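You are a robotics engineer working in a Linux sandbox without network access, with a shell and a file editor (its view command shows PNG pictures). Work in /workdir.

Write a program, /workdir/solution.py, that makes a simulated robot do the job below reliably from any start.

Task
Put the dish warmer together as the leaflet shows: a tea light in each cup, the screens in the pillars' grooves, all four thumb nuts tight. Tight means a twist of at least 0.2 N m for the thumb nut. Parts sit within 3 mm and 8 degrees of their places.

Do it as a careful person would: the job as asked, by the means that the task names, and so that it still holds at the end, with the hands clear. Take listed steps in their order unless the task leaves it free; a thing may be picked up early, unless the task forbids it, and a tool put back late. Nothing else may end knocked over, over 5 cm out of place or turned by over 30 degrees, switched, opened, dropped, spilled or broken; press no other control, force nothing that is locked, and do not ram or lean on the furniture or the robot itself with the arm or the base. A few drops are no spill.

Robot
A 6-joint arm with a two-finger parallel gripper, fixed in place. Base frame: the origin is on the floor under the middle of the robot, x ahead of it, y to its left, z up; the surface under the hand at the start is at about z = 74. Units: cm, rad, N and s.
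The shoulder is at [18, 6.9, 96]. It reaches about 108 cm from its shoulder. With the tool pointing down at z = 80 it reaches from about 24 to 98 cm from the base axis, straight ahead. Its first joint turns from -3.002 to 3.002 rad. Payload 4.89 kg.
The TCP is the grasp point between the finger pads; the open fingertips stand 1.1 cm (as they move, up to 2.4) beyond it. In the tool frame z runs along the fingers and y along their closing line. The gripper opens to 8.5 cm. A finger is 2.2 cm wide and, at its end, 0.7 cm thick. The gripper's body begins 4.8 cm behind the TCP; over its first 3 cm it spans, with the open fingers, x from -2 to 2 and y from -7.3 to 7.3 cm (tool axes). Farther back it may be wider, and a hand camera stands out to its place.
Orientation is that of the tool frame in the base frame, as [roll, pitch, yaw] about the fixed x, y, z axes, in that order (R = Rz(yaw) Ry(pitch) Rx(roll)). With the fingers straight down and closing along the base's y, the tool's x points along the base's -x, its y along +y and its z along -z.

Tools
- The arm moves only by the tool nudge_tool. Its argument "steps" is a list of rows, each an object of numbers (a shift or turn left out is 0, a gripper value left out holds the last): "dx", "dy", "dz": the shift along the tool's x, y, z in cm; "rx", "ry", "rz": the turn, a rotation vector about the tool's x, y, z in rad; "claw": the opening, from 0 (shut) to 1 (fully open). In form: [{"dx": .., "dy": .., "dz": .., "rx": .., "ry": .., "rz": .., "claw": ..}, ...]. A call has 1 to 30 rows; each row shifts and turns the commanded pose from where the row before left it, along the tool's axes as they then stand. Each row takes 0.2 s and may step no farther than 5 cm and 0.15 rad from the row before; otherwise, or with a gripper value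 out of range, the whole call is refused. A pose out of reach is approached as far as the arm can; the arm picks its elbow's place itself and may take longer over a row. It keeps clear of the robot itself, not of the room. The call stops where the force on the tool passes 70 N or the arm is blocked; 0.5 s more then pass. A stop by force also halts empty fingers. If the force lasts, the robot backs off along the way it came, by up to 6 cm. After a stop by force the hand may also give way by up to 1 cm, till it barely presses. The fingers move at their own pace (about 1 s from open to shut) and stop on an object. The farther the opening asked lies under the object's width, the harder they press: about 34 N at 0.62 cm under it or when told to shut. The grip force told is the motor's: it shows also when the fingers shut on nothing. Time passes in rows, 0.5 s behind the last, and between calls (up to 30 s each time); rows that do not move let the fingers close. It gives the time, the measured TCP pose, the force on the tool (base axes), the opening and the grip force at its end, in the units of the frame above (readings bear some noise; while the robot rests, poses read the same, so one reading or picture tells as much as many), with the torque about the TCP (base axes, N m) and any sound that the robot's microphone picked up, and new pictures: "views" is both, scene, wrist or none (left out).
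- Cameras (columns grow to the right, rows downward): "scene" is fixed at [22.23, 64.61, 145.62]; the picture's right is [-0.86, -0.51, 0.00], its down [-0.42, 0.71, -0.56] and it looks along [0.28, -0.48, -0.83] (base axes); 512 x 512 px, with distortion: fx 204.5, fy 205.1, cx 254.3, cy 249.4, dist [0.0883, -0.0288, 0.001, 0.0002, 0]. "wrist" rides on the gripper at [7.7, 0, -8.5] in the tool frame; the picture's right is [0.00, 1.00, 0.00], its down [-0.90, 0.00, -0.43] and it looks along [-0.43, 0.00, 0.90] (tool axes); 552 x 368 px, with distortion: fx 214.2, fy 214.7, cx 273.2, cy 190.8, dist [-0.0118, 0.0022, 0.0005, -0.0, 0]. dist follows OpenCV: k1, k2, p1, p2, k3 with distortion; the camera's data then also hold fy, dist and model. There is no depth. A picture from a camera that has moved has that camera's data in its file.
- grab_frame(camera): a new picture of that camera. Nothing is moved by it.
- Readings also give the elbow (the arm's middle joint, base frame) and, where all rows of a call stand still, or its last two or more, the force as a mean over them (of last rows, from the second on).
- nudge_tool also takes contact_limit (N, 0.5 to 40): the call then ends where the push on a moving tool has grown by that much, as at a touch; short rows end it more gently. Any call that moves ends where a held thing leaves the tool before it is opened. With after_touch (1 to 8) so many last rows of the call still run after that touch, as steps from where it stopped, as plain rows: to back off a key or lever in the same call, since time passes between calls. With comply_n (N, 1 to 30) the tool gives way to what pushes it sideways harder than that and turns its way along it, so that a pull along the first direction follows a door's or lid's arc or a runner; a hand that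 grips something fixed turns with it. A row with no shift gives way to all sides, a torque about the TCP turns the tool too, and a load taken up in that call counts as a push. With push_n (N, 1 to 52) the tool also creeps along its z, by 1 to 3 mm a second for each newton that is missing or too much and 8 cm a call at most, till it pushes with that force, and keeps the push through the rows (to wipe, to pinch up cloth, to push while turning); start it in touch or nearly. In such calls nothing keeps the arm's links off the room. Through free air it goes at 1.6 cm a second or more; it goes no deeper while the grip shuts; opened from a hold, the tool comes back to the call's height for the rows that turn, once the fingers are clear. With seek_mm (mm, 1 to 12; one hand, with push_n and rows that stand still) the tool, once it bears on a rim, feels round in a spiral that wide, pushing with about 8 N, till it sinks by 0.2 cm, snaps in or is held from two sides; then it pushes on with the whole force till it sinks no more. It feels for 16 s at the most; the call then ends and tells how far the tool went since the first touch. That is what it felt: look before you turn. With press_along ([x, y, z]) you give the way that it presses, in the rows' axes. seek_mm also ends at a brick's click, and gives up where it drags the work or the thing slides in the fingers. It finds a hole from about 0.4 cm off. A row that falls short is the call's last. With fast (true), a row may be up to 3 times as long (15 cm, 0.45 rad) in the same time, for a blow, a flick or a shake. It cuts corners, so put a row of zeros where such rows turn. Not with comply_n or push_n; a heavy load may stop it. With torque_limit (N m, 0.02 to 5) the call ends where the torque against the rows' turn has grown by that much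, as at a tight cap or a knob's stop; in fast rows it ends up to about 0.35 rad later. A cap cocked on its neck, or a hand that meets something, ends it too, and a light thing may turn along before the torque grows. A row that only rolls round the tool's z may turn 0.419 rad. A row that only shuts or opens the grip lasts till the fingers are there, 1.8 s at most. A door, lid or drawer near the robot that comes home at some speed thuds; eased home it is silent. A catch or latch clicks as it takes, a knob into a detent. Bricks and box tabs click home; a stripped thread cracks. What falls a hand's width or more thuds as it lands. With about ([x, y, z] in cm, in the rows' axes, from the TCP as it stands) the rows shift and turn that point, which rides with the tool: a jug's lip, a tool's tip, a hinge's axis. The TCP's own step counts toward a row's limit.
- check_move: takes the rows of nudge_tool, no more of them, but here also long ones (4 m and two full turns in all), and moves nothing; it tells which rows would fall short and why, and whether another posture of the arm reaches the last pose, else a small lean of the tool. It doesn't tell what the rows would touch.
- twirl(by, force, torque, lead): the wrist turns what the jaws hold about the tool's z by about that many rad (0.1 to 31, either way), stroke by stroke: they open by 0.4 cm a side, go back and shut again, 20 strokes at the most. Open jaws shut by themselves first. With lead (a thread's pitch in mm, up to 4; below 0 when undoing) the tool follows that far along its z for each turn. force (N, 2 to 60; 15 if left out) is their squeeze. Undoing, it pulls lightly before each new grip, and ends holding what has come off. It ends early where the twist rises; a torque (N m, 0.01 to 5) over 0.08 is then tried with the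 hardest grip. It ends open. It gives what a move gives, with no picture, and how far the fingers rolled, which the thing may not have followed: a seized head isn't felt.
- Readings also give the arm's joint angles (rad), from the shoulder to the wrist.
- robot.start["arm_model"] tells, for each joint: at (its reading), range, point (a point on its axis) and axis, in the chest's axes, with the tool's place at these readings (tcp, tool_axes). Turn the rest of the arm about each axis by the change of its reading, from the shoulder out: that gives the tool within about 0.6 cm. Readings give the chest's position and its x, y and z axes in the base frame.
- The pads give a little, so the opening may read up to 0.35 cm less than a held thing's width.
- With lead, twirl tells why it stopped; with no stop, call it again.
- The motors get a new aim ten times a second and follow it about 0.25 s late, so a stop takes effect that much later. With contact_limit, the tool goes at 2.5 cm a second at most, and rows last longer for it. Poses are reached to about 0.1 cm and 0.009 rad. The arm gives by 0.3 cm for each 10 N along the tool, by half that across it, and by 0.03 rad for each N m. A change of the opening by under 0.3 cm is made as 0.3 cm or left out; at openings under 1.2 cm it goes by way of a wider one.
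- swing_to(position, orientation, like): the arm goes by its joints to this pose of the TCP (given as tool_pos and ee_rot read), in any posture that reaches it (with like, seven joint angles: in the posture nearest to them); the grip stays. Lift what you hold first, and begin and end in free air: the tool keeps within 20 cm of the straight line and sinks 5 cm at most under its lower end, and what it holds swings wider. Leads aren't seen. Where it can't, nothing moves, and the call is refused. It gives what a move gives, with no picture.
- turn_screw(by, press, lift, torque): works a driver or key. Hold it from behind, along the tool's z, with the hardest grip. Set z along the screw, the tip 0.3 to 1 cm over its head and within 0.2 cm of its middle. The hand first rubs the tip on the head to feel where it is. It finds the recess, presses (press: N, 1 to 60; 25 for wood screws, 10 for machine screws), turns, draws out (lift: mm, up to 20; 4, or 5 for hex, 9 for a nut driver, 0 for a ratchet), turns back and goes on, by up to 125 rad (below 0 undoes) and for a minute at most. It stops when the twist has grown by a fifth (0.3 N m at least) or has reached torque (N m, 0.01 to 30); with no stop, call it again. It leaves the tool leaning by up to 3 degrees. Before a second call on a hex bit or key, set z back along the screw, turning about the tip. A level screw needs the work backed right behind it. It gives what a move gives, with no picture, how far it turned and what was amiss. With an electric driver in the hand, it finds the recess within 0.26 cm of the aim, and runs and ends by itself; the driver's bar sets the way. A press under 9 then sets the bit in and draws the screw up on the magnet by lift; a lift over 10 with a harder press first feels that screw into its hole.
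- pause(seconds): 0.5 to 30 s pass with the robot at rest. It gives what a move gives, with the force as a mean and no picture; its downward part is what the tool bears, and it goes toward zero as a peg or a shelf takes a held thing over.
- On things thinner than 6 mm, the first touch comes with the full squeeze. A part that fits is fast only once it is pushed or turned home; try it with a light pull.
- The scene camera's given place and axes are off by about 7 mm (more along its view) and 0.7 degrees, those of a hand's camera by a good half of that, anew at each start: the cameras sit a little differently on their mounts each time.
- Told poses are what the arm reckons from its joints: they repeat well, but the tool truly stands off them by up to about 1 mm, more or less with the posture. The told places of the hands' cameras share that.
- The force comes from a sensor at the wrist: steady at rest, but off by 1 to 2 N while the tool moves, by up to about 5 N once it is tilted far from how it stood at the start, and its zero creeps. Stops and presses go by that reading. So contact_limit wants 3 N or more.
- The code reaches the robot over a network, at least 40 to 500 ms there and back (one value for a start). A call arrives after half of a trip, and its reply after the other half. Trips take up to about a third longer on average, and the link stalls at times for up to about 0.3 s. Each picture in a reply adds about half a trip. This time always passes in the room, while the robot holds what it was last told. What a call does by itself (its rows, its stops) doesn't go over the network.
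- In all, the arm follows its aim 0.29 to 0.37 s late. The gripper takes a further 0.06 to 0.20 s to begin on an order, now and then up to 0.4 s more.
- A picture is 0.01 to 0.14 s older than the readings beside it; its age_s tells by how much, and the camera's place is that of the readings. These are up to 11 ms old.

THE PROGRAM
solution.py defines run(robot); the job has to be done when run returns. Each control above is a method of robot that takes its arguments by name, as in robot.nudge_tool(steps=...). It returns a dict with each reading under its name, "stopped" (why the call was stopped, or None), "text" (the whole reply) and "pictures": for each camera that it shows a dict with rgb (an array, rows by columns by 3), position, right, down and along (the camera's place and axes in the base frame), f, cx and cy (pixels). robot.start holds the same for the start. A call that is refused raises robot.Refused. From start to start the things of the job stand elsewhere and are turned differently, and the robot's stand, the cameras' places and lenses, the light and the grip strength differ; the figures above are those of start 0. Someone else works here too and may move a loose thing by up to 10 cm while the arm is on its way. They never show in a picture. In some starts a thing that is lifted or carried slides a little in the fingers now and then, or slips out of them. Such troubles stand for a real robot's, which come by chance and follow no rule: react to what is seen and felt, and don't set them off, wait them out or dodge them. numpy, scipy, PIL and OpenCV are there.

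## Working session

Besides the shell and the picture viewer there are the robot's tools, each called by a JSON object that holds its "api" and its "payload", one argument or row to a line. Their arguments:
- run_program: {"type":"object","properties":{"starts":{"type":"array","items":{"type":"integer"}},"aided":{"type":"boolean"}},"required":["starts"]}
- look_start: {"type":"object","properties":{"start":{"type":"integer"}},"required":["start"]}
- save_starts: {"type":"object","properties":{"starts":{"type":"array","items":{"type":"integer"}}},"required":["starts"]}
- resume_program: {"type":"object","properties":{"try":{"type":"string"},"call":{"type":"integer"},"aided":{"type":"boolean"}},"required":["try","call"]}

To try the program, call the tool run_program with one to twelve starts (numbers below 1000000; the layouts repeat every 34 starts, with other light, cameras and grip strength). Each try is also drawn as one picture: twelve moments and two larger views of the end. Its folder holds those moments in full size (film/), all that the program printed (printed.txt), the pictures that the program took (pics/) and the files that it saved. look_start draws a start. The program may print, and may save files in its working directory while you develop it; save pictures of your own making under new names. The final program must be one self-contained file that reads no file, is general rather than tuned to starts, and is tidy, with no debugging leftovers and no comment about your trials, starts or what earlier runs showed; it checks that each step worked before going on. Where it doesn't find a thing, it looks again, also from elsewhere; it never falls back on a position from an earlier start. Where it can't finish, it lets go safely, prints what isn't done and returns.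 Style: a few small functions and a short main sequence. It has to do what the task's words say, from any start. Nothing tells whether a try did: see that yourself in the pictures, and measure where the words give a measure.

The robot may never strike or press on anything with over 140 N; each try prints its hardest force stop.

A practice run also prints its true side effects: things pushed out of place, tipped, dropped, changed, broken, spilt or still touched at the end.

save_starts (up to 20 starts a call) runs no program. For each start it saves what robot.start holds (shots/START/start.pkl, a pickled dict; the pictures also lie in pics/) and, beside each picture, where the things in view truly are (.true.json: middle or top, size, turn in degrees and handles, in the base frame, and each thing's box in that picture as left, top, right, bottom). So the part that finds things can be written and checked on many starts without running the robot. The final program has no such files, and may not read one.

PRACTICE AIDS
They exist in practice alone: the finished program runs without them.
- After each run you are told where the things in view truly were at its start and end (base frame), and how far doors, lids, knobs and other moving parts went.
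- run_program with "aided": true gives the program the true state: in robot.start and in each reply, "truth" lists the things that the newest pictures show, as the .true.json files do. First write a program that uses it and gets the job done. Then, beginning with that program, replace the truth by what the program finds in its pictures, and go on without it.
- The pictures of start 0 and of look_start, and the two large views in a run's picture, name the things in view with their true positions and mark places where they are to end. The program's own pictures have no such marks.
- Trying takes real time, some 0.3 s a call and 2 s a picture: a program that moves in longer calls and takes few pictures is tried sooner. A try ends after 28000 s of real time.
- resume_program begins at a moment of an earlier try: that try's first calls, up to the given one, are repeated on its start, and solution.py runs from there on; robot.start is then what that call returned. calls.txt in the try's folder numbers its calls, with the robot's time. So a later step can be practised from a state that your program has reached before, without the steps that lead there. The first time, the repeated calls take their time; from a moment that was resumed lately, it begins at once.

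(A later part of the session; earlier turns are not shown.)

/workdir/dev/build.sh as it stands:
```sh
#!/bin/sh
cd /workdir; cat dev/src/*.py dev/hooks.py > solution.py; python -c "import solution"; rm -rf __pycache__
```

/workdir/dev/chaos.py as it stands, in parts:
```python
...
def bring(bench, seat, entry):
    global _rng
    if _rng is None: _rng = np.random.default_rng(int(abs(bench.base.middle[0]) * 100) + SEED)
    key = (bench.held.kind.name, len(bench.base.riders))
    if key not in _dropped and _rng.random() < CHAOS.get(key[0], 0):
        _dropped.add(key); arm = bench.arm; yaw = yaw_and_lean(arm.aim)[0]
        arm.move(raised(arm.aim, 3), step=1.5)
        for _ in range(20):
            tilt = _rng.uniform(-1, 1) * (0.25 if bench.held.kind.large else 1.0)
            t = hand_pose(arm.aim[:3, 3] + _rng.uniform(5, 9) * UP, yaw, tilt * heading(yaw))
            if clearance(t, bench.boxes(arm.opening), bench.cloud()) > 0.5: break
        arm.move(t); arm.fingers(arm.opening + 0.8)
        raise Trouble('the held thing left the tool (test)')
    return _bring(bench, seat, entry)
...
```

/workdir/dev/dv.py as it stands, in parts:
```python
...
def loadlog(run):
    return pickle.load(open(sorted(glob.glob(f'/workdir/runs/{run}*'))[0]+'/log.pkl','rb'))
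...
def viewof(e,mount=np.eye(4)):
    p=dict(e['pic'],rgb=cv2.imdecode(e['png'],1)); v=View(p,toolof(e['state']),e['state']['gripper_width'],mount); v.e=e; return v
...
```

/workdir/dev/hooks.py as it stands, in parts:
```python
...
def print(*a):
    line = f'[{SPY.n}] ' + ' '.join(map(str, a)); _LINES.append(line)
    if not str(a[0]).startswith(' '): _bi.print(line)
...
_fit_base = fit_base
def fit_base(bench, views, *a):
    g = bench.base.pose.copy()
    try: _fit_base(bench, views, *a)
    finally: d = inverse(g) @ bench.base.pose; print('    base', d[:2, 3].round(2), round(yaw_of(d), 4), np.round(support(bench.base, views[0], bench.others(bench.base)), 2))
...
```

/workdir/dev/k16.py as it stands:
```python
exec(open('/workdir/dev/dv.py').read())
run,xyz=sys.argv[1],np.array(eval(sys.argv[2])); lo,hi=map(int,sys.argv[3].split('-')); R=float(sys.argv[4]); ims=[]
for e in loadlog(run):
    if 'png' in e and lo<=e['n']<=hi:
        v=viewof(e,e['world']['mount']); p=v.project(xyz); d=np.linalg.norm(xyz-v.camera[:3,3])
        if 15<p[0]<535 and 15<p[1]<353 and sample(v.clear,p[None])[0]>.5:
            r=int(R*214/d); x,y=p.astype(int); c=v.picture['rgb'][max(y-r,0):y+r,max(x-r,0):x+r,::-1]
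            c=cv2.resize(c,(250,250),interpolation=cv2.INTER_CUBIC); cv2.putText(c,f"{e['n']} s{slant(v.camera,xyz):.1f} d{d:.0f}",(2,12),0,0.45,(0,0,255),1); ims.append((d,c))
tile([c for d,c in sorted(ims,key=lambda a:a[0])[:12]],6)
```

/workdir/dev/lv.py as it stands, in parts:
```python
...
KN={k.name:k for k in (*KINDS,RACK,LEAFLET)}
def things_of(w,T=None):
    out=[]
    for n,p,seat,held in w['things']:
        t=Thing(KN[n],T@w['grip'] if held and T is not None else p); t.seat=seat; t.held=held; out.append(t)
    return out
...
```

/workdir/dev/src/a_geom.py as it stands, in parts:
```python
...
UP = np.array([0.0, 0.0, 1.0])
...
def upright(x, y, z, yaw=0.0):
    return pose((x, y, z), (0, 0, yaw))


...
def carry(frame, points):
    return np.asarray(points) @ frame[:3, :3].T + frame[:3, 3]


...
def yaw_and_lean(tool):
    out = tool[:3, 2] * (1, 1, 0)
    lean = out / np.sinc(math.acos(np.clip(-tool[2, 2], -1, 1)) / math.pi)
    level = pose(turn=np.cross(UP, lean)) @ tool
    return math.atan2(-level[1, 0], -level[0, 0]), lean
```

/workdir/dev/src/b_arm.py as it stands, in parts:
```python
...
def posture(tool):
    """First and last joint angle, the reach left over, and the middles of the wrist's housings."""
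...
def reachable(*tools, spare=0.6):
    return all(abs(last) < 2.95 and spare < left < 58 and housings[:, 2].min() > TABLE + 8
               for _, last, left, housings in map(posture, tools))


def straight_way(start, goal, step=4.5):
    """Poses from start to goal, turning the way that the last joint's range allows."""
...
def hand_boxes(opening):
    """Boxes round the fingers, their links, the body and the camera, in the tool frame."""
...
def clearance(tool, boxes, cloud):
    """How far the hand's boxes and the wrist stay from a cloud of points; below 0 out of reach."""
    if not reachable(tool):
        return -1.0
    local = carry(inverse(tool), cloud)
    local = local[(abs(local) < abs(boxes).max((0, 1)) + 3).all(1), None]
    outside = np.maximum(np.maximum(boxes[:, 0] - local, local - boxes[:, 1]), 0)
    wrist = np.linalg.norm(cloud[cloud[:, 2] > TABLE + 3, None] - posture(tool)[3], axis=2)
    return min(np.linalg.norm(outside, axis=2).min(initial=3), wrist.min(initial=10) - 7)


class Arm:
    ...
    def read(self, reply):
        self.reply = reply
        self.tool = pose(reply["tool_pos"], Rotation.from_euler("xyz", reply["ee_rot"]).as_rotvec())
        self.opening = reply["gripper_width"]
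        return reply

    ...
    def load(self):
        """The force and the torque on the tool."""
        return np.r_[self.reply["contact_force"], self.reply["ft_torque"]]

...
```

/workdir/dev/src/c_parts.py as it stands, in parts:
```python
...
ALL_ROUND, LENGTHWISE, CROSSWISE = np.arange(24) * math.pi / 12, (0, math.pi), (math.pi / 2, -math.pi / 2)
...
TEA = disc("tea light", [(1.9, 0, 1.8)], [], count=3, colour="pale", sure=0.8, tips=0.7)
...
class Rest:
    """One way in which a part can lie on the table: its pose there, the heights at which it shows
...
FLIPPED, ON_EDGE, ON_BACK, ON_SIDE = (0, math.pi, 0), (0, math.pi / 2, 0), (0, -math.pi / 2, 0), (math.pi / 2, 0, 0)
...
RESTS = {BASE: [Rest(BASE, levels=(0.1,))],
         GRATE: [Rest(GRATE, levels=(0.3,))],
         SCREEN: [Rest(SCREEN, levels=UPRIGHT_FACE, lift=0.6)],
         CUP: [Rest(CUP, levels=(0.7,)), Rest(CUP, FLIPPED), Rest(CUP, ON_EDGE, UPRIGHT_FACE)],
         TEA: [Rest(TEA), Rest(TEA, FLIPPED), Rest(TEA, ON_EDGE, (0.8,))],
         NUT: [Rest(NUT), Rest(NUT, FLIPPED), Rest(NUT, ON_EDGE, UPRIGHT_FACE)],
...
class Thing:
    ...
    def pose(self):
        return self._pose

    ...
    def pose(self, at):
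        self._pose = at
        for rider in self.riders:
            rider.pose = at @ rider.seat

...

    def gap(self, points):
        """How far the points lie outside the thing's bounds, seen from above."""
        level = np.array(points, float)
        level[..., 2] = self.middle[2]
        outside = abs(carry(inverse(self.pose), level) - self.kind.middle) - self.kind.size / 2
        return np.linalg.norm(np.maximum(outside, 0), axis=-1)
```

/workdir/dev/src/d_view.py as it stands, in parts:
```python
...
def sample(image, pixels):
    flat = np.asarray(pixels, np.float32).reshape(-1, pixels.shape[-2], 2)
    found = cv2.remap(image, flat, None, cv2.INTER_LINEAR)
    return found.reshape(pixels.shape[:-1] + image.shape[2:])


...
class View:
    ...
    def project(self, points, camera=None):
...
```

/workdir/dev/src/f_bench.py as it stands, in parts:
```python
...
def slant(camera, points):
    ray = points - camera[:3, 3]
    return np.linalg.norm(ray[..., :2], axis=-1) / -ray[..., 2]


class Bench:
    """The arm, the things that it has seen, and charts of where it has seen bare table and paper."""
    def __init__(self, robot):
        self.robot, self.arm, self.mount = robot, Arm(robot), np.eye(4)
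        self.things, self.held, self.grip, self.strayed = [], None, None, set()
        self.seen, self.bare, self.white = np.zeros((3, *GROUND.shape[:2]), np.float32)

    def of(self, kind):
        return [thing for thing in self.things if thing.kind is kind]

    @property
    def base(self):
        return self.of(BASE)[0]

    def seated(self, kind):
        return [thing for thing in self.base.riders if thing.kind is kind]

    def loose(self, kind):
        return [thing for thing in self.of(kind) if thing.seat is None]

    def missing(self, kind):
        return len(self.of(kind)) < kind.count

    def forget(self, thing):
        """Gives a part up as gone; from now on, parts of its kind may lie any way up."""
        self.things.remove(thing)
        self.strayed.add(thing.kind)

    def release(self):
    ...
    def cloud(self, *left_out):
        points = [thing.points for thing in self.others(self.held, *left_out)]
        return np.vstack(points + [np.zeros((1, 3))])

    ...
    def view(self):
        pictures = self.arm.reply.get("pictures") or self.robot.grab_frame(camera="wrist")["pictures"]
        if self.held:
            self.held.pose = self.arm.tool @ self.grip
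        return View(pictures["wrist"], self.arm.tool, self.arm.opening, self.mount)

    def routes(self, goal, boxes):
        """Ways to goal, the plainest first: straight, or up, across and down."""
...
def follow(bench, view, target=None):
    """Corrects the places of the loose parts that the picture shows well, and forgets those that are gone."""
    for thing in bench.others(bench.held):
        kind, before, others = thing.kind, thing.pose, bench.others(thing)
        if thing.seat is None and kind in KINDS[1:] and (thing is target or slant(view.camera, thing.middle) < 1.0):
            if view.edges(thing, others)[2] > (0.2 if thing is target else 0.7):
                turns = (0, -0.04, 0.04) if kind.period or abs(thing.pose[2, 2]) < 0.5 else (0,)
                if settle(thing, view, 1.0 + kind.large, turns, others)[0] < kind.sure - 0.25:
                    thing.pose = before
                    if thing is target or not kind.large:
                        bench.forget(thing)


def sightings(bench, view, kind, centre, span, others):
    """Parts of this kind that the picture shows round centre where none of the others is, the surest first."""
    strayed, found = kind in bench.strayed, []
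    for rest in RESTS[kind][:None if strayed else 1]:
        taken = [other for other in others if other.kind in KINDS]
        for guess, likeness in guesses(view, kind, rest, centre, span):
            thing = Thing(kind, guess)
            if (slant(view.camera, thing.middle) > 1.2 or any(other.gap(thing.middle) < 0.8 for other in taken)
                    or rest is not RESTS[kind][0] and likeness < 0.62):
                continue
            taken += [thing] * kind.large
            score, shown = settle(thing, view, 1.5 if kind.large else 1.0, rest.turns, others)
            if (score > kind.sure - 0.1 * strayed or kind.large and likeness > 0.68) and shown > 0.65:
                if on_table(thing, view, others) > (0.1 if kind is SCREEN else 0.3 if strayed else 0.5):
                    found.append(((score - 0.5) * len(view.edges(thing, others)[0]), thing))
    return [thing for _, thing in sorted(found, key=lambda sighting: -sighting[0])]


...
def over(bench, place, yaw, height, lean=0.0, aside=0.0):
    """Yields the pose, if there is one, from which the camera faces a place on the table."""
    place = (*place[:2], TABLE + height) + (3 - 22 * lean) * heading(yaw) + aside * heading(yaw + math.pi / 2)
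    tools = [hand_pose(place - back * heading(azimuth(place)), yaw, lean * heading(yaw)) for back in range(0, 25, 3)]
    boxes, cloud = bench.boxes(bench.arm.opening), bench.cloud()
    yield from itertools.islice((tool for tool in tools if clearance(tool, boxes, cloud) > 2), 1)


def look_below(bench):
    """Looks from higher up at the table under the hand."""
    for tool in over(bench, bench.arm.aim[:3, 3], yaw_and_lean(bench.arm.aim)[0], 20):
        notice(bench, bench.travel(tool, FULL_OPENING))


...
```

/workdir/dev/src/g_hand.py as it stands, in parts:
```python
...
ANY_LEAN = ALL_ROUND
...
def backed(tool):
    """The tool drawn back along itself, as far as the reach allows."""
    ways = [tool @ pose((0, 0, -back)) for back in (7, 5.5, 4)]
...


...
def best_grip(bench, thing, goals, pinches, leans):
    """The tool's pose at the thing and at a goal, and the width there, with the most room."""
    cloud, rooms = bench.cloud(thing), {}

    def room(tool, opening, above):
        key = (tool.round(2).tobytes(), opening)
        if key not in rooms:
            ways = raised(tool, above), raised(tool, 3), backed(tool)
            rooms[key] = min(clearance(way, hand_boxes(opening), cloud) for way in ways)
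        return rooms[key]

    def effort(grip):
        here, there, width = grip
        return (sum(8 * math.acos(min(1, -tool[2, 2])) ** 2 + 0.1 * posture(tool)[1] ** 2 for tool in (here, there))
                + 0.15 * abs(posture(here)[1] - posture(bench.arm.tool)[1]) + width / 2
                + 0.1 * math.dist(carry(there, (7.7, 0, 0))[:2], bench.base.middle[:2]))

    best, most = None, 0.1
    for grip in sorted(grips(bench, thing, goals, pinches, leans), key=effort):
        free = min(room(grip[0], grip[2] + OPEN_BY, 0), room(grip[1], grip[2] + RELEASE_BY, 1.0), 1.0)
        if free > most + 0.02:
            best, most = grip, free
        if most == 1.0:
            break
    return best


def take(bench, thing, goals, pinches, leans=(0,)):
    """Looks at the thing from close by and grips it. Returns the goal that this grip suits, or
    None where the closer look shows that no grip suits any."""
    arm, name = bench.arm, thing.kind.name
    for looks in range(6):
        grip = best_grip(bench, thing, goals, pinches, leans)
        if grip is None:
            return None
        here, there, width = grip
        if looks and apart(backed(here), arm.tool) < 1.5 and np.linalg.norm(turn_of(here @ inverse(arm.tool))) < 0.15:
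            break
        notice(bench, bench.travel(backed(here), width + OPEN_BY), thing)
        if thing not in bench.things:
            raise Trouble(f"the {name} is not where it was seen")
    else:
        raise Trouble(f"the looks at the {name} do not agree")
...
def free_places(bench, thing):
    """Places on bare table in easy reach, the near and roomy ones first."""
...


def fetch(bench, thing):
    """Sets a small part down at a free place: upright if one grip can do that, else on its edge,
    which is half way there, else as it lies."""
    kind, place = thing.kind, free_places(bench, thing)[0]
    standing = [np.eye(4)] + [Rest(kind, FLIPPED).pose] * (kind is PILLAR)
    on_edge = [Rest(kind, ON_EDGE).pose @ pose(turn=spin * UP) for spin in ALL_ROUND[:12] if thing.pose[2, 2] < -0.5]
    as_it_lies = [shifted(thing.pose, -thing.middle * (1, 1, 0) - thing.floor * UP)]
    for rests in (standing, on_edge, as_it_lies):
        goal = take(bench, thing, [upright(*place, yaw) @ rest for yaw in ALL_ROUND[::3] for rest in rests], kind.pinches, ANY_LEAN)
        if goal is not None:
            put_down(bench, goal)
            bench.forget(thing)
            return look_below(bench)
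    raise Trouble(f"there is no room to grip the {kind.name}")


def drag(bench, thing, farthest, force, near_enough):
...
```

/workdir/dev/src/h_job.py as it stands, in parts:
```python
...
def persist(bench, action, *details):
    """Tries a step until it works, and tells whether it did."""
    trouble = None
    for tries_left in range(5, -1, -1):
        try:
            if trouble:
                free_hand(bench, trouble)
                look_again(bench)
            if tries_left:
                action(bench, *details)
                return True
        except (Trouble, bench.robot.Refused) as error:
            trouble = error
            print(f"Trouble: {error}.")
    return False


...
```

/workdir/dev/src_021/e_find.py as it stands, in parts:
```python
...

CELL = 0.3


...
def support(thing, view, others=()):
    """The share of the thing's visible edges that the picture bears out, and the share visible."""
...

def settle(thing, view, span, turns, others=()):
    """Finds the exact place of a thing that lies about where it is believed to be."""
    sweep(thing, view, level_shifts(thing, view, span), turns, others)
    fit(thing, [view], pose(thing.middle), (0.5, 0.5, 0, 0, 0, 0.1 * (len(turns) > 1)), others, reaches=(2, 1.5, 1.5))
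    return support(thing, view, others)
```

{"api": "run_program", "payload": {
  "starts": [2,7],
  "aided": true
}}

```text
start 2: the program ran to its end; ended at 408 s after 154 calls; force stops 0; side effects: none; picture: runs/023_start2/film.png
truly, at the start (base frame, cm): warmer base middle [75.7, -26.2, 78.5], turned -135.0 degrees; candle cup middle [77.1, -5.6, 74.7], turned -156.0 degrees; tea light middle [73.1, -73.6, 74.9], turned -158.0 degrees; candle cup middle [40.3, -31.7, 74.7], turned -130.0 degrees; tea light middle [74.0, -44.3, 74.9], turned 95.0 degrees; candle cup middle [69.7, -59.2, 74.7], turned -116.0 degrees; tea light middle [55.1, -34.4, 74.9], turned 23.0 degrees; grooved pillar middle [49.0, -62.8, 77.1], turned -22.0 degrees; grooved pillar middle [62.9, -45.5, 77.1], turned -25.0 degrees; grooved pillar middle [34.9, -38.3, 77.1], turned -36.0 degrees; grooved pillar middle [62.2, -57.9, 77.1], turned -48.0 degrees; wind screen middle [94.0, -10.6, 76.9], turned -45.0 degrees; wind screen middle [90.5, -14.1, 76.9], turned -45.0 degrees; top grate middle [105.5, 2.5, 75.1], turned 153.0 degrees; thumb nut middle [56.8, -52.7, 74.7], turned -34.0 degrees; thumb nut middle [47.1, -50.5, 74.7], turned 18.0 degrees
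truly, at the end (base frame, cm): warmer base middle [75.7, -26.2, 78.5], turned -135.0 degrees; candle cup middle [75.6, -26.1, 76.0], turned -146.0 degrees; tea light middle [73.1, -73.6, 74.9], turned -158.0 degrees; candle cup middle [70.9, -30.9, 76.0], turned -172.0 degrees; tea light middle [74.0, -44.3, 74.9], turned 95.0 degrees; candle cup middle [80.5, -21.4, 76.0], turned -42.0 degrees; tea light middle [50.9, -31.2, 74.9], turned 96.0 degrees; grooved pillar middle [49.0, -62.8, 77.1], turned -22.0 degrees; grooved pillar middle [62.9, -45.5, 77.1], turned -25.0 degrees; grooved pillar middle [34.9, -38.3, 77.1], turned -36.0 degrees; grooved pillar middle [62.2, -57.9, 77.1], turned -48.0 degrees; wind screen middle [94.0, -10.6, 76.9], turned -45.0 degrees; wind screen middle [90.5, -14.1, 76.9], turned -45.0 degrees; top grate middle [105.5, 2.5, 75.1], turned 153.0 degrees; thumb nut middle [56.8, -52.7, 74.7], turned -34.0 degrees; thumb nut middle [67.4, -13.2, 74.7], turned 92.0 degrees
[25] Trouble: the held thing left the tool (test).
[29] DROP candle cup ['persist', 'install', 'put_cup', 'bring'] tool [ 40.3 -31.7  85.8] from [ 40.3 -31.6] on base [-28.9  21.1  11.8] [([40.8, -32.7, 74.8], 0), ([69.7, -59.2, 74.7], 0)]
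[55] Trouble: the held thing left the tool (test).
[59] DROP candle cup ['persist', 'install', 'put_cup', 'bring'] tool [77.  -5.4 85.9] from [77.1 -5.5] on base [15.6 13.6 11.9] [([76.6, -5.4, 74.8], 0), ([70.9, -30.9, 76.0], 0)]
[85] Trouble: the held thing left the tool (test).
[89] DROP candle cup ['persist', 'install', 'put_cup', 'bring'] tool [ 69.8 -59.1  88.5] from [ 69.8 -59.1] on base [-27.5 -19.1  14.5] [([73.3, -64.9, 74.8], 0), ([70.9, -30.9, 76.0], 0)]
[91] fetch cup [ 73.4 -64.8  74.8] up [0. 0. 1.]
[102] put down cup [ 34.  -53.   74.8] tilt 0 [([34.0, -53.0, 74.8], 0)]
[126] Trouble: the held thing left the tool (test).
[130] DROP tea light ['persist', 'install', 'put_tea', 'bring'] tool [ 55.2 -34.3  86.8] from [ 55.2 -34.5] on base [-20.3   8.7  12.8] [([50.9, -31.2, 74.9], 180), ([74.0, -44.3, 74.9], 0)]
[138] fetch tea light [ 51.  -31.   74.9] up [-0.  0. -1.]
[138] Trouble: there is no clear way for the hand.
[142] fetch tea light [ 51.  -31.   74.9] up [-0.  0. -1.]
[142] Trouble: there is no clear way for the hand.
[146] fetch tea light [ 51.  -31.   74.9] up [-0.  0. -1.]
[146] Trouble: there is no clear way for the hand.
[150] fetch tea light [ 51.  -31.   74.9] up [-0.  0. -1.]
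[150] Trouble: there is no clear way for the hand.
[154] Not in place: 1 x grate, 2 x screen, 4 x thumb nut, 3 x tea light, 4 x pillar
cpu 36 seated 3

start 7: the program ran to its end; ended at 1661 s after 520 calls; force stops 0; side effects: dw light2 on the floor; picture: runs/023_start7/film.png
truly, at the start (base frame, cm): warmer base middle [73.6, -34.8, 78.5], turned -136.0 degrees; candle cup middle [55.8, -76.8, 74.7], turned -111.0 degrees; tea light middle [66.3, -58.5, 74.9], turned 133.0 degrees; candle cup middle [52.4, -33.7, 74.7], turned -79.0 degrees; tea light middle [55.3, -46.5, 74.9], turned 0.0 degrees; candle cup middle [37.4, -40.0, 74.7], turned -114.0 degrees; tea light middle [45.6, -59.1, 74.9], turned -135.0 degrees; grooved pillar middle [93.0, -37.7, 77.1], turned -139.0 degrees; grooved pillar middle [62.7, -50.5, 77.1], turned -25.0 degrees; grooved pillar middle [53.1, -55.8, 77.1], turned -152.0 degrees; grooved pillar middle [80.1, -52.3, 77.1], turned -31.0 degrees; wind screen middle [90.5, -21.2, 76.9], turned -45.0 degrees; wind screen middle [87.0, -24.7, 76.9], turned -45.0 degrees; top grate middle [106.1, -9.8, 75.1], turned 157.0 degrees; thumb nut middle [76.3, -57.1, 74.7], turned -179.0 degrees; thumb nut middle [66.7, -67.2, 74.7], turned 75.0 degrees
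truly, at the end (base frame, cm): warmer base middle [73.6, -34.8, 78.5], turned -136.0 degrees; candle cup middle [78.5, -30.1, 76.0], turned -10.0 degrees; tea light middle [73.7, -34.8, 76.6], turned 50.0 degrees; candle cup middle [73.6, -34.9, 75.9], turned -30.0 degrees; tea light middle [68.8, -39.5, 76.6], turned -55.0 degrees; candle cup middle [68.8, -39.5, 75.9], turned 172.0 degrees; grooved pillar middle [93.0, -37.7, 77.1], turned -139.0 degrees; grooved pillar middle [62.7, -50.5, 77.1], turned -25.0 degrees; grooved pillar middle [53.2, -55.9, 77.1], turned -152.0 degrees; grooved pillar middle [80.1, -52.3, 77.1], turned -31.0 degrees; wind screen middle [90.5, -21.2, 76.9], turned -45.0 degrees; wind screen middle [87.0, -24.7, 76.9], turned -45.0 degrees; top grate middle [106.1, -9.8, 75.1], turned 157.0 degrees; thumb nut middle [76.3, -57.1, 74.7], turned -179.0 degrees; thumb nut middle [66.7, -67.2, 74.7], turned 75.0 degrees; thumb nut middle [59.8, -54.8, 74.7], turned -19.0 degrees
[24] Trouble: the held thing left the tool (test).
[28] DROP candle cup ['persist', 'install', 'put_cup', 'bring'] tool [ 37.4 -40.1  86. ] from [ 37.4 -40.1] on base [-29.7  21.5  12. ] [([37.7, -40.4, 74.8], 0), ([52.4, -33.7, 74.7], 0)]
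[54] Trouble: the held thing left the tool (test).
[58] DROP candle cup ['persist', 'install', 'put_cup', 'bring'] tool [ 52.4 -33.8  87.6] from [ 52.4 -33.7] on base [-14.5  15.6  13.7] [([51.6, -29.9, 74.8], 0), ([68.7, -39.6, 76.0], 0)]
[85] Trouble: the held thing left the tool (test).
[89] DROP candle cup ['persist', 'install', 'put_cup', 'bring'] tool [ 55.9 -76.8  88. ] from [ 55.9 -76.8] on base [-41.9 -17.8  14. ] [([54.9, -76.4, 74.8], 0), ([73.6, -34.9, 76.0], 0)]
[117] Trouble: the held thing left the tool (test).
[121] DROP tea light ['persist', 'install', 'put_tea', 'bring'] tool [ 55.3 -46.6  86.4] from [ 55.3 -46.6] on base [-21.3   4.3  12.5] [([55.6, -37.0, 74.9], 0), ([45.6, -59.1, 74.9], 0)]
[146] Trouble: the held thing left the tool (test).
[150] DROP tea light ['persist', 'install', 'put_tea', 'bring'] tool [ 45.6 -59.3  88.7] from [ 45.6 -59.2] on base [-37.1   1.9  14.7] [([66.3, -58.5, 74.9], 0)]
[205] fetch tea light [ 66.3 -58.6  74.9] up [-0.  0. -1.]
[216] put down tea light [ 49.6 -43.4  75.9] tilt 90 [([49.4, -43.3, 75.9], 90)]
[242] Trouble: no tea light was found.
[271] Trouble: no tea light was found.
[325] fetch tea light [ 49.4 -43.4  75.9] up [-1.  0.  0.]
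[334] put down tea light [ 49.  -44.   74.9] tilt 0 [([49.1, -43.9, 74.9], 0)]
[400] Trouble: no tea light was found.
[429] Trouble: no tea light was found.
[458] Trouble: no tea light was found.
[487] Trouble: no tea light was found.
[516] Trouble: no tea light was found.
[520] Not in place: 1 x grate, 2 x screen, 4 x thumb nut, 1 x tea light, 4 x pillar
cpu 286 seated 5
```

```bash
cd /workdir; python dev/k16.py 023_start2 "50.9,-31.2,75.5" 126-154 3.2; cp dev/out/a.jpg dev/out/b.jpg; python dev/k16.py 023_start7 "49.4,-43.3,75.9" 216-326 3.5; cp dev/out/a.jpg dev/out/c.jpg;  python dev/k16.py 023_start7 "66.3,-58.5,75.5" 1-208 3.2; python - <<'EOF'
import cv2,numpy as np
ims=[cv2.imread(f'/workdir/dev/out/{n}.jpg')[:252] for n in 'bca']; w=max(i.shape[1] for i in ims)
cv2.imwrite('/workdir/dev/out/a.jpg',np.vstack([cv2.copyMakeBorder(i,0,0,0,w-i.shape[1],0) for i in ims]))
EOF
```

```text
(no output)
```

View /workdir/dev/out/a.jpg

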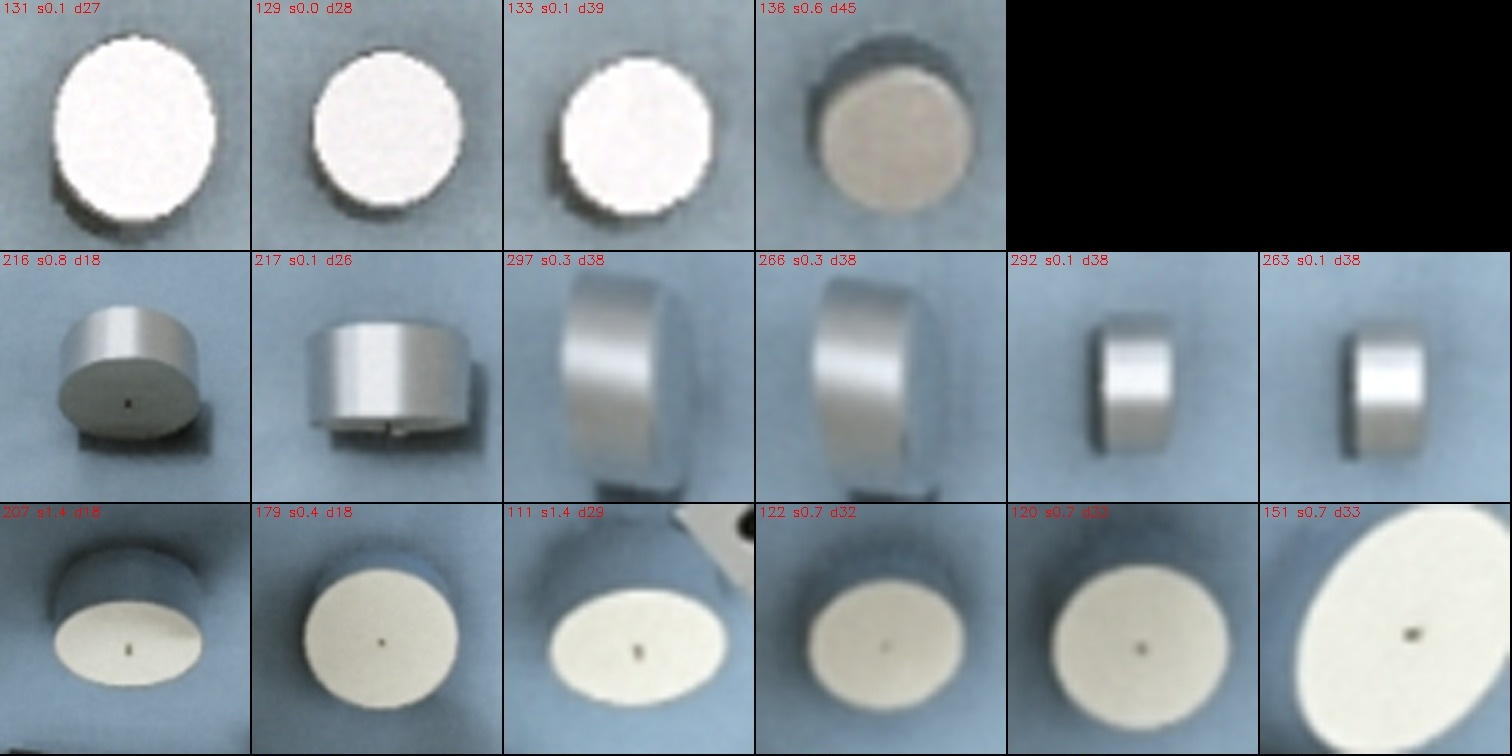

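```bash
cd /workdir; python dev/k18.py tea 023_start7 49.4,-43.3 216-262 023_start7 49.4,-43.3 322-330 | cut -c1-150; cat > dev/k20.py <<'EOF'
exec(open('/workdir/dev/lv.py').read().split("if __name__")[0])
R=[]
for run in sys.argv[1:]:
    P=[e for e in loadlog(run) if 'png' in e]
    for i,e in enumerate(P[:-1]):
        w=P[i+1]['world']
        if np.allclose(w['mount'],np.eye(4)) or not any(t[0]=='tea light' and t[2] is None and not t[3] for t in w['things']): continue
        v=viewof(e,w['mount']); T=things_of(w,v.tool)
        for t in T:
            if t.kind is TEA and t.seat is None and not t.held and abs(t.pose[2,2])>.9 and slant(v.camera,t.middle)<1.2:
                s,sh=support(t,v,[o for o in T if o is not t])
                if s<.7 or sh<.65: continue
                tr=[x for x in e['truth'] if x['name']=='tea light' and math.dist(x['centre'],t.middle)<1.5]
                if not tr: continue
                g=np.array([(x,y,.9) for x in np.arange(-.6,.61,.05) for y in np.arange(-.6,.61,.05)])+t.middle
                p=sample(cv2.GaussianBlur(v.light.mean(2),(0,0),.6),v.project(g))
                R.append((tr[0]['tilt'],np.linalg.norm(t.middle-v.camera[:3,3]),p.min()/np.median(p)))
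R=np.array(R)
for fl in (0,1):
    for lo,hi in ((0,22),(22,30),(30,36),(36,60)):
        r=R[((R[:,0]>90)==fl)&(R[:,1]>lo)&(R[:,1]<=hi),2]
        if len(r): print('flipped' if fl else 'upright',lo,hi,len(r),np.percentile(r,[0,10,50,90,100]).round(2))
EOF
python dev/k20.py 023_start2 022_start{0,1,2,5,7,8,9,10,11,12}
```

```text
216 d19 s0.7 0: -5 s0.37 l0.59 t1.0 | 1: -7 s0.29 l0.59 t0.8 | 2: 13 s0.79 l0.72 t1.0
217 d27 s0.1 0: -3 s0.41 l0.52 t1.0 | 1: -10 s0.23 l0.52 t1.0 | 2: 0 s0.50 l0.75 t1.0
219 d39 s0.2 0: -7 s0.31 l0.54 t1.0 | 1: -8 s0.28 l0.54 t1.0 | 2: 2 s0.55 l0.80 t1.0
221 d53 s0.9 0: -6 s0.33 l0.55 t1.0 | 1: -7 s0.31 l0.55 t1.0 | 2: 3 s0.57 l0.79 t1.0
225 d43 s0.5 0: -2 s0.45 l0.53 t1.0 | 1: -1 s0.46 l0.53 t1.0 | 2: -7 s0.36 l0.79 t0.9
231 d43 s0.5 0: -2 s0.43 l0.50 t1.0 | 1: -2 s0.45 l0.50 t1.0 | 2: 4 s0.59 l0.74 t0.9
232 d44 s0.5 0: -4 s0.39 l0.58 t0.9 | 1: -9 s0.24 l0.58 t0.9 | 2: 13 s0.79 l0.77 t1.0
233 d53 s0.9 0: 4 s0.86 l0.50 t1.0 | 1: 2 s0.73 l0.50 t0.9 | 2: -2 s0.33 l0.74 t1.0
235 d40 s0.2 0: -5 s0.34 l0.50 t1.0 | 1: -5 s0.36 l0.50 t1.0 | 2: 1 s0.52 l0.76 t1.0
238 d43 s0.5 0: 1 s0.52 l0.57 t0.9 | 1: 1 s0.52 l0.57 t0.9 | 2: 4 s0.59 l0.87 t1.0
239 d39 s0.3 0: -6 s0.32 l0.64 t1.0 | 1: -2 s0.44 l0.64 t1.0 | 2: 11 s0.73 l0.82 t1.0
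240 d40 s0.3 0: 2 s0.55 l0.49 t1.0 | 1: -1 s0.47 l0.49 t1.0 | 2: 1 s0.52 l0.75 t1.0
241 d42 s0.5 0: 4 s0.62 l0.51 t1.0 | 1: 4 s0.61 l0.51 t1.0 | 2: 5 s0.62 l0.79 t0.9
247 d39 s0.2 0: -7 s0.31 l0.54 t1.0 | 1: -6 s0.32 l0.54 t1.0 | 2: 5 s0.63 l0.79 t1.0
249 d53 s0.9 0: -7 s0.29 l0.56 t1.0 | 1: -6 s0.32 l0.56 t1.0 | 2: 3 s0.57 l0.79 t1.0
253 d42 s0.4 0: -1 s0.47 l0.51 t0.9 | 1: -3 s0.42 l0.51 t0.9 | 2: -0 s0.50 l0.77 t1.0
259 d59 s1.2 0: -5 s0.35 l0.60 t1.0 | 1: -5 s0.36 l0.60 t1.0 | 2: 2 s0.55 l0.88 t1.0
260 d44 s0.5 0: -11 s0.19 l0.59 t1.0 | 1: -10 s0.23 l0.59 t0.9 | 2: 13 s0.78 l0.78 t1.0
261 d53 s0.9 0: 4 s0.86 l0.60 t1.0 | 1: 3 s0.72 l0.60 t0.9 | 2: -0 s0.48 l0.84 t1.0
262 d43 s0.5 0: -1 s0.47 l0.51 t1.0 | 1: -3 s0.42 l0.51 t1.0 | 2: 5 s0.60 l0.75 t0.9
322 d49 s0.8 0: 3 s0.59 l0.45 t1.0 | 1: -0 s0.49 l0.45 t0.8 | 2: 6 s0.63 l0.67 t1.0
323 d41 s0.3 0: -2 s0.43 l0.50 t1.0 | 1: -2 s0.45 l0.50 t1.0 | 2: -4 s0.41 l0.76 t1.0
324 d41 s0.4 0: -3 s0.40 l0.62 t1.0 | 1: -5 s0.36 l0.62 t1.0 | 2: 9 s0.70 l0.82 t1.0
325 d46 s0.6 0: 2 s0.61 l0.67 t1.0 | 1: -1 s0.46 l0.67 t1.0 | 2: 4 s0.59 l0.90 t1.0
327 d19 s0.4 0: -7 s0.31 l0.55 t1.0 | 1: -6 s0.33 l0.55 t1.0 | 2: 8 s0.67 l0.74 t1.0
330 d13 s0.2 0: -10 s0.16 l0.55 t0.9 | 1: -10 s0.19 l0.55 t0.9 | 2: -3 s0.40 l0.82 t0.9
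upright 0 22 63 [0.2  0.47 0.57 0.71 0.82]
upright 22 30 30 [0.01 0.38 0.62 0.76 0.79]
upright 30 36 30 [0.32 0.44 0.62 0.85 0.89]
upright 36 60 34 [0.53 0.61 0.74 0.84 0.9 ]
flipped 36 60 1 [0.93 0.93 0.93 0.93 0.93]
```

```bash
cd /workdir; cat > dev/off.py <<'EOF'
# offline bench at a logged moment
exec(open('/workdir/dev/lv.py').read().split("if __name__")[0])
class FakeRobot:
    Refused=RuntimeError
def bench_at(run,n):
    d=sorted(glob.glob(f'/workdir/runs/{run}*'))[0]; L=pickle.load(open(d+'/log.pkl','rb')); S=pickle.load(open(d+'/state.pkl','rb'))
    r=FakeRobot(); r.start=[e for e in L if e['n']<=n and 'tool_pos' in e][-1]; b=Bench(r)
    w=next((e['world'] for e in L if e['n']>n and 'world' in e),S)
    b.things=things_of(w,b.arm.tool); b.mount=w['mount']; b.grip=w['grip']; b.held=next((t for t in b.things if t.held),None)
    b.seen,b.bare,b.white=S['seen'],S['bare'],S['white']; b.strayed={KN[k] for k in w['strayed']}
    b.base.riders=[t for t in b.things if t.seat is not None]; b.L=L
    return b
EOF
cat > dev/t2.py <<'EOF'
exec(open('/workdir/dev/off.py').read())
b=bench_at('023_start2',138); t=[t for t in b.loose(TEA) if t.pose[2,2]<0][0]; place=free_places(b,t)[0]; print(t.middle,place,b.arm.tool[:3,3])
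on_edge=[Rest(TEA,ON_EDGE).pose@pose(turn=s*UP) for s in ALL_ROUND[:12]]
g=best_grip(b,t,[upright(*place,y)@r for y in ALL_ROUND[::3] for r in on_edge],TEA.pinches,ANY_LEAN)
for x in g[:2]: print(x[:3,3],yaw_and_lean(x),posture(x))
goal=backed(g[0]); cloud=b.cloud(); bx=hand_boxes(5.5); print(clearance(goal,bx,cloud))
for route in b.routes(goal,bx):
    legs=[straight_way(a,c,2)[1:] for a,c in zip([b.arm.aim]+route,route)]
    print([round(min(clearance(x,bx,cloud) for x in leg),1) for leg in legs],[ (round(min(posture(x)[2] for x in leg)),round(max(posture(x)[2] for x in leg)),round(max(abs(posture(x)[1]) for x in leg),2)) for leg in legs])
EOF
python dev/t2.py
```

```text
[ 74.1   -44.263  74.9  ] [ 55. -18.  74.] [ 74.02 -44.25  83.99]Traceback (most recent call last):
  File "/workdir/dev/t2.py", line 5, in <module>
    for x in g[:2]: print(x[:3,3],yaw_and_lean(x),posture(x))
             ~^^^^
TypeError: 'NoneType' object is not subscriptable
```

```bash
cd /workdir; sed -i 's/t=\[t for t in b.loose(TEA) if t.pose\[2,2\]<0\]\[0\]/t=min(b.loose(TEA),key=lambda t:t.middle[0])/' dev/t2.py; python dev/t2.py; python dev/lv.py 023_start2 3 0.9 134-138
```

```text
[ 51.015 -31.034  74.9  ] [ 50. -27.  74.] [ 74.02 -44.25  83.99]
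[ 50.37  -30.384  76.654] (-0.7853981633974485, array([ 0.555, -0.555, -0.   ])) (-0.8850966558723834, -0.07061438434580482, 52.67732063445399, array([[ 38.28 , -18.294,  93.752],
       [ 33.773, -12.786,  86.67 ],
       [ 23.402, -21.271,  86.67 ]]))
[ 49.396 -27.604  76.829] (-2.3561944901923453, array([ 0.555,  0.555, -0.   ])) (-1.1712643583204687, 1.0493400595401197, 42.323878307768915, array([[ 37.306, -39.694,  93.927],
       [ 33.651, -31.037,  97.463],
       [ 21.306, -36.25 ,  97.463]]))
3.0
[np.float64(3.0), -1.0, -1.0] [(10, 10, 0.21), (13, 58, 0.2), (58, 58, 0.08)]
[np.float64(3.0), np.float64(1.9), -1.0, -1.0] [(10, 10, 0.21), (13, 51, 0.21), (53, 58, 0.18), (58, 58, 0.08)]
[np.float64(3.0), -1.0, -1.0] [(10, 10, 0.21), (13, 58, 0.2), (58, 58, 0.08)]
[np.float64(3.0), np.float64(1.9), -1.0, -1.0] [(10, 10, 0.21), (13, 51, 0.21), (53, 58, 0.18), (58, 58, 0.08)]
[np.float64(3.0), -1.0, -1.0] [(11, 11, 0.22), (14, 58, 0.21), (58, 58, 0.08)]
[np.float64(3.0), np.float64(1.9), -1.0, -1.0] [(11, 11, 0.22), (14, 51, 0.21), (53, 58, 0.18), (58, 58, 0.08)]
[np.float64(0.1), -1.0, -1.0] [(12, 23, 0.25), (27, 58, 0.23), (58, 58, 0.08)]
[np.float64(0.1), np.float64(2.8), -1.0, -1.0] [(12, 23, 0.25), (26, 51, 0.24), (53, 58, 0.18), (58, 58, 0.08)]
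[np.float64(3.0), np.float64(3.0), -1.0] [(9, 10, 0.21), (12, 57, 0.2), (58, 58, 0.08)]
[np.float64(3.0), np.float64(3.0), np.float64(3.0), -1.0] [(9, 10, 0.21), (11, 49, 0.21), (51, 57, 0.18), (58, 58, 0.08)]
[np.float64(3.0), np.float64(3.0), -1.0] [(9, 10, 0.21), (12, 57, 0.2), (58, 58, 0.08)]
[np.float64(3.0), np.float64(3.0), np.float64(3.0), -1.0] [(9, 10, 0.21), (11, 49, 0.21), (51, 57, 0.18), (58, 58, 0.08)]
[np.float64(3.0), np.float64(3.0), -1.0] [(10, 11, 0.22), (13, 57, 0.21), (58, 58, 0.08)]
[np.float64(3.0), np.float64(3.0), np.float64(3.0), -1.0] [(10, 11, 0.22), (12, 49, 0.21), (51, 57, 0.18), (58, 58, 0.08)]
[np.float64(1.1), np.float64(3.0), -1.0] [(12, 22, 0.25), (25, 57, 0.23), (58, 58, 0.08)]
[np.float64(1.1), np.float64(3.0), np.float64(3.0), -1.0] [(12, 22, 0.25), (24, 49, 0.24), (51, 57, 0.18), (58, 58, 0.08)]
[np.float64(3.0), np.float64(3.0), -1.0] [(7, 10, 0.21), (10, 55, 0.2), (56, 58, 0.08)]
[np.float64(3.0), np.float64(3.0), np.float64(3.0), -1.0] [(7, 10, 0.21), (9, 46, 0.21), (48, 55, 0.18), (56, 58, 0.08)]
[np.float64(3.0), np.float64(3.0), -1.0] [(7, 10, 0.21), (10, 55, 0.2), (56, 58, 0.08)]
[np.float64(3.0), np.float64(3.0), np.float64(3.0), -1.0] [(7, 10, 0.21), (9, 46, 0.21), (48, 55, 0.18), (56, 58, 0.08)]
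[np.float64(3.0), np.float64(3.0), -1.0] [(8, 10, 0.22), (11, 55, 0.21), (56, 58, 0.08)]
[np.float64(3.0), np.float64(3.0), np.float64(3.0), -1.0] [(8, 10, 0.22), (10, 46, 0.21), (48, 55, 0.18), (56, 58, 0.08)]
[np.float64(2.1), np.float64(3.0), -1.0] [(12, 19, 0.25), (23, 55, 0.23), (56, 58, 0.08)]
[np.float64(2.1), np.float64(3.0), np.float64(3.0), -1.0] [(12, 19, 0.25), (22, 46, 0.24), (48, 55, 0.18), (56, 58, 0.08)]
[np.float64(3.0), np.float64(3.0), -1.0] [(4, 10, 0.21), (7, 51, 0.2), (53, 58, 0.08)]
[np.float64(3.0), np.float64(3.0), np.float64(3.0), -1.0] [(4, 10, 0.21), (7, 41, 0.21), (44, 51, 0.18), (53, 58, 0.08)]
[np.float64(3.0), np.float64(3.0), -1.0] [(4, 10, 0.21), (7, 51, 0.2), (53, 58, 0.08)]
[np.float64(3.0), np.float64(3.0), np.float64(3.0), -1.0] [(4, 10, 0.21), (7, 41, 0.21), (44, 51, 0.18), (53, 58, 0.08)]
[np.float64(3.0), np.float64(3.0), -1.0] [(5, 10, 0.22), (8, 51, 0.21), (53, 58, 0.08)]
[np.float64(3.0), np.float64(3.0), np.float64(3.0), -1.0] [(5, 10, 0.22), (8, 41, 0.21), (44, 51, 0.18), (53, 58, 0.08)]
[np.float64(2.8), np.float64(3.0), -1.0] [(11, 16, 0.25), (20, 51, 0.23), (53, 58, 0.08)]
[np.float64(2.8), np.float64(3.0), np.float64(3.0), -1.0] [(11, 16, 0.25), (19, 41, 0.24), (44, 51, 0.18), (53, 58, 0.08)]
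```

```bash
cd /workdir; python - <<'EOF'
import sys; sys.path.insert(0,'dev'); from ed import *
sub('b','''    """How far the hand's boxes and the wrist stay from a cloud of points; below 0 out of reach."""
    if not reachable(tool):
        return -1.0
''','''    """How far the hand's boxes and the wrist stay from a cloud of points and from the arm's inner
    limits; below 0 out of reach."""
    if not reachable(tool):
        return -1.0
    _, last, left, housings = posture(tool)
''')
sub('b','''None] - posture(tool)[3], axis=2)
    return min(np.linalg.norm(outside, axis=2).min(initial=3), wrist.min(initial=10) - 7)''','''None] - housings, axis=2)
    return min(np.linalg.norm(outside, axis=2).min(initial=3), wrist.min(initial=10) - 7, (58 - left) / 3)''')
sub('b','_, last, left, housings = posture(tool)\n    local','left, housings = posture(tool)[2:]\n    local')
sub('c','TEA: [Rest(TEA), Rest(TEA, FLIPPED), Rest(TEA, ON_EDGE, (0.8,))]','TEA: [Rest(TEA), Rest(TEA, ON_EDGE, (0.8,))]')
sub('c','''    def gap(self, points):''','''    @property
    def up(self):
        """The way up, in the part's own axes."""
        return self.pose[2, :3]

    @property
    def sure(self):
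        """The share of its edges that must show; fewer do on a part that has fallen over."""
        return self.kind.sure if self.up[2] > 0.9 else 0.5

    def gap(self, points):''')
sub('e','''def settle(''','''def wick_up(thing, view):
    """A tea light is alike at both ends but for its wick; turns its believed pose to suit the picture."""
    near, far = sorted((thing.pose, thing.pose @ pose(TEA.size[2] * UP, FLIPPED)),
                       key=lambda at: at[:3, 2] @ (thing.middle - view.camera[:3, 3]))
    grey = cv2.GaussianBlur(view.light.mean(2), (0, 0), 0.6) + 1e-3
    specks = grey / cv2.morphologyEx(grey, cv2.MORPH_CLOSE, np.ones((7, 7)))
    centre = [(x, y, TEA.size[2] + 0.1) for x, y in itertools.product(np.arange(-0.4, 0.41, 0.05), repeat=2)]
    thing.pose = near if sample(specks, view.project(carry(near, centre))).min() < WICK else far


def settle(''')
sub('e','CELL = 0.3\n','CELL, WICK = 0.3, 0.86\n')
sub('f','or abs(thing.pose[2, 2]) < 0.5 else','or abs(thing.up[2]) < 0.5 else')
sub('f','[0] < kind.sure - 0.25:','[0] < thing.sure - 0.25:')
sub('f','(score > kind.sure - 0.1 * strayed or','(score > thing.sure - 0.1 * (strayed and rest is RESTS[kind][0]) or')
sub('f','''                    found.append(''','''                    if strayed and kind is TEA:
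                        wick_up(thing, view)
                    found.append(''')
sub('f','self.things, self.held, self.grip, self.strayed = [], None, None, set()','self.things, self.held, self.grip, self.strayed, self.troubles = [], None, None, set(), 0')
sub('g','''    """The tool's pose at the thing and at a goal, and the width there, with the most room."""
    cloud, rooms = bench.cloud(thing), {}
''','''    """The tool's pose at the thing and at a goal, and the width there, with the most room.
    After each trouble it favours another side."""
    cloud, rooms = bench.cloud(thing), {}
''')
sub('g','''+ 0.15 * abs(posture(here)[1] - posture(bench.arm.tool)[1]) + width / 2
''','''+ 0.15 * abs(posture(here)[1] - posture(bench.arm.tool)[1]) + width / 2
                + 0.3 * bench.troubles * math.cos(posture(here)[1] + 2.4 * bench.troubles)
''')
sub('g','''    None where the closer look shows that no grip suits any."""
    arm, name = bench.arm, thing.kind.name
''','''    None where no grip suits any, or the closer look shows the thing to lie another way up."""
    arm, name, up = bench.arm, thing.kind.name, thing.up
''')
sub('g','''        if grip is None:
            return None''','''        if grip is None or thing.up @ up < 0.7:
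            return None''')
sub('g','kind, place = thing.kind, free_places(bench, thing)[0]','kind, up, place = thing.kind, thing.up, free_places(bench, thing)[0]')
sub('g','if thing.pose[2, 2] < -0.5]','if up[2] < -0.5]')
sub('g','''            return look_below(bench)
''','''            return look_below(bench)
        if thing.up @ up < 0.7:
            return
''')
sub('h','''    for tries_left in range(5, -1, -1):
        try:''','''    for bench.troubles in range(TRIES + 1):
        try:''')
sub('h','            if tries_left:\n','            if bench.troubles < TRIES:\n')
sub('h','def fit_base(','TRIES = 7\n\n\ndef fit_base(')
s=open('dev/k20.py').read()
s=s.replace("g=np.array([(x,y,.9) for x in np.arange(-.6,.61,.05) for y in np.arange(-.6,.61,.05)])+t.middle","g=np.array([(x,y,1.) for x in np.arange(-.4,.41,.05) for y in np.arange(-.4,.41,.05)])+t.middle")
s=s.replace("p=sample(cv2.GaussianBlur(v.light.mean(2),(0,0),.6),v.project(g))","G=cv2.GaussianBlur(v.light.mean(2),(0,0),.6)+1e-3; p=sample(G/cv2.morphologyEx(G,cv2.MORPH_CLOSE,np.ones((7,7))),v.project(g))").replace("p.min()/np.median(p)","p.min()")
s=s.replace("if s<.7 or sh<.65","if s<.55 or sh<.65").replace("math.dist(x['centre'],t.middle)<1.5]","math.dist(x['centre'],t.middle)<1.5 and x['tilt'] in (0,180)]")
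open('dev/k20.py','w').write(s)
EOF
python dev/k20.py 023_start2 023_start7 022_start{0,1,2,5,7,8,9,10,11,12}; python dev/t2.py | head -8 | cut -c1-200
```

```text
upright 0 22 78 [0.21 0.46 0.59 0.72 0.8 ]
upright 22 30 40 [0.19 0.35 0.6  0.75 0.78]
upright 30 36 42 [0.33 0.45 0.63 0.85 0.87]
upright 36 60 88 [0.51 0.64 0.77 0.91 0.98]
flipped 36 60 1 [0.98 0.98 0.98 0.98 0.98]
[ 51.015 -31.034  74.9  ] [ 50. -27.  74.] [ 74.02 -44.25  83.99]
[ 50.782 -30.146  76.654] (-1.3089969389957472, array([ 0.203, -0.759, -0.   ])) (-0.6457379809622242, 0.5047536005772315, 48.06983233232391, array([[ 46.357, -13.631,  93.752],
       [ 40.059,  -8.885,  87.538],
       [ 31.995, -19.587,  87.538]]))
[ 49.396 -27.604  76.829] (-2.356194490192345, array([ 0.555,  0.555, -0.   ])) (-1.171264358320469, 1.0493400595401192, 42.323878307768915, array([[ 37.306, -39.694,  93.927],
       [ 33.651, -31.037,  97.463],
       [ 21.306, -36.25 ,  97.463]]))
2.0482321673770847
```

```bash
cd /workdir; sed -i "s/CHAOS = .*/CHAOS = {'tea light': 0.7, 'pillar': 1, 'thumb nut': 1}/; s/(0.25 if bench.held.kind.large else 1.0)/(0.25 if bench.held.kind.large else 0.7)/" dev/chaos.py; dev/build.sh; cat dev/chaos.py >> solution.py; python -c "import solution"; rm -rf __pycache__
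```

```text
(no output)
```

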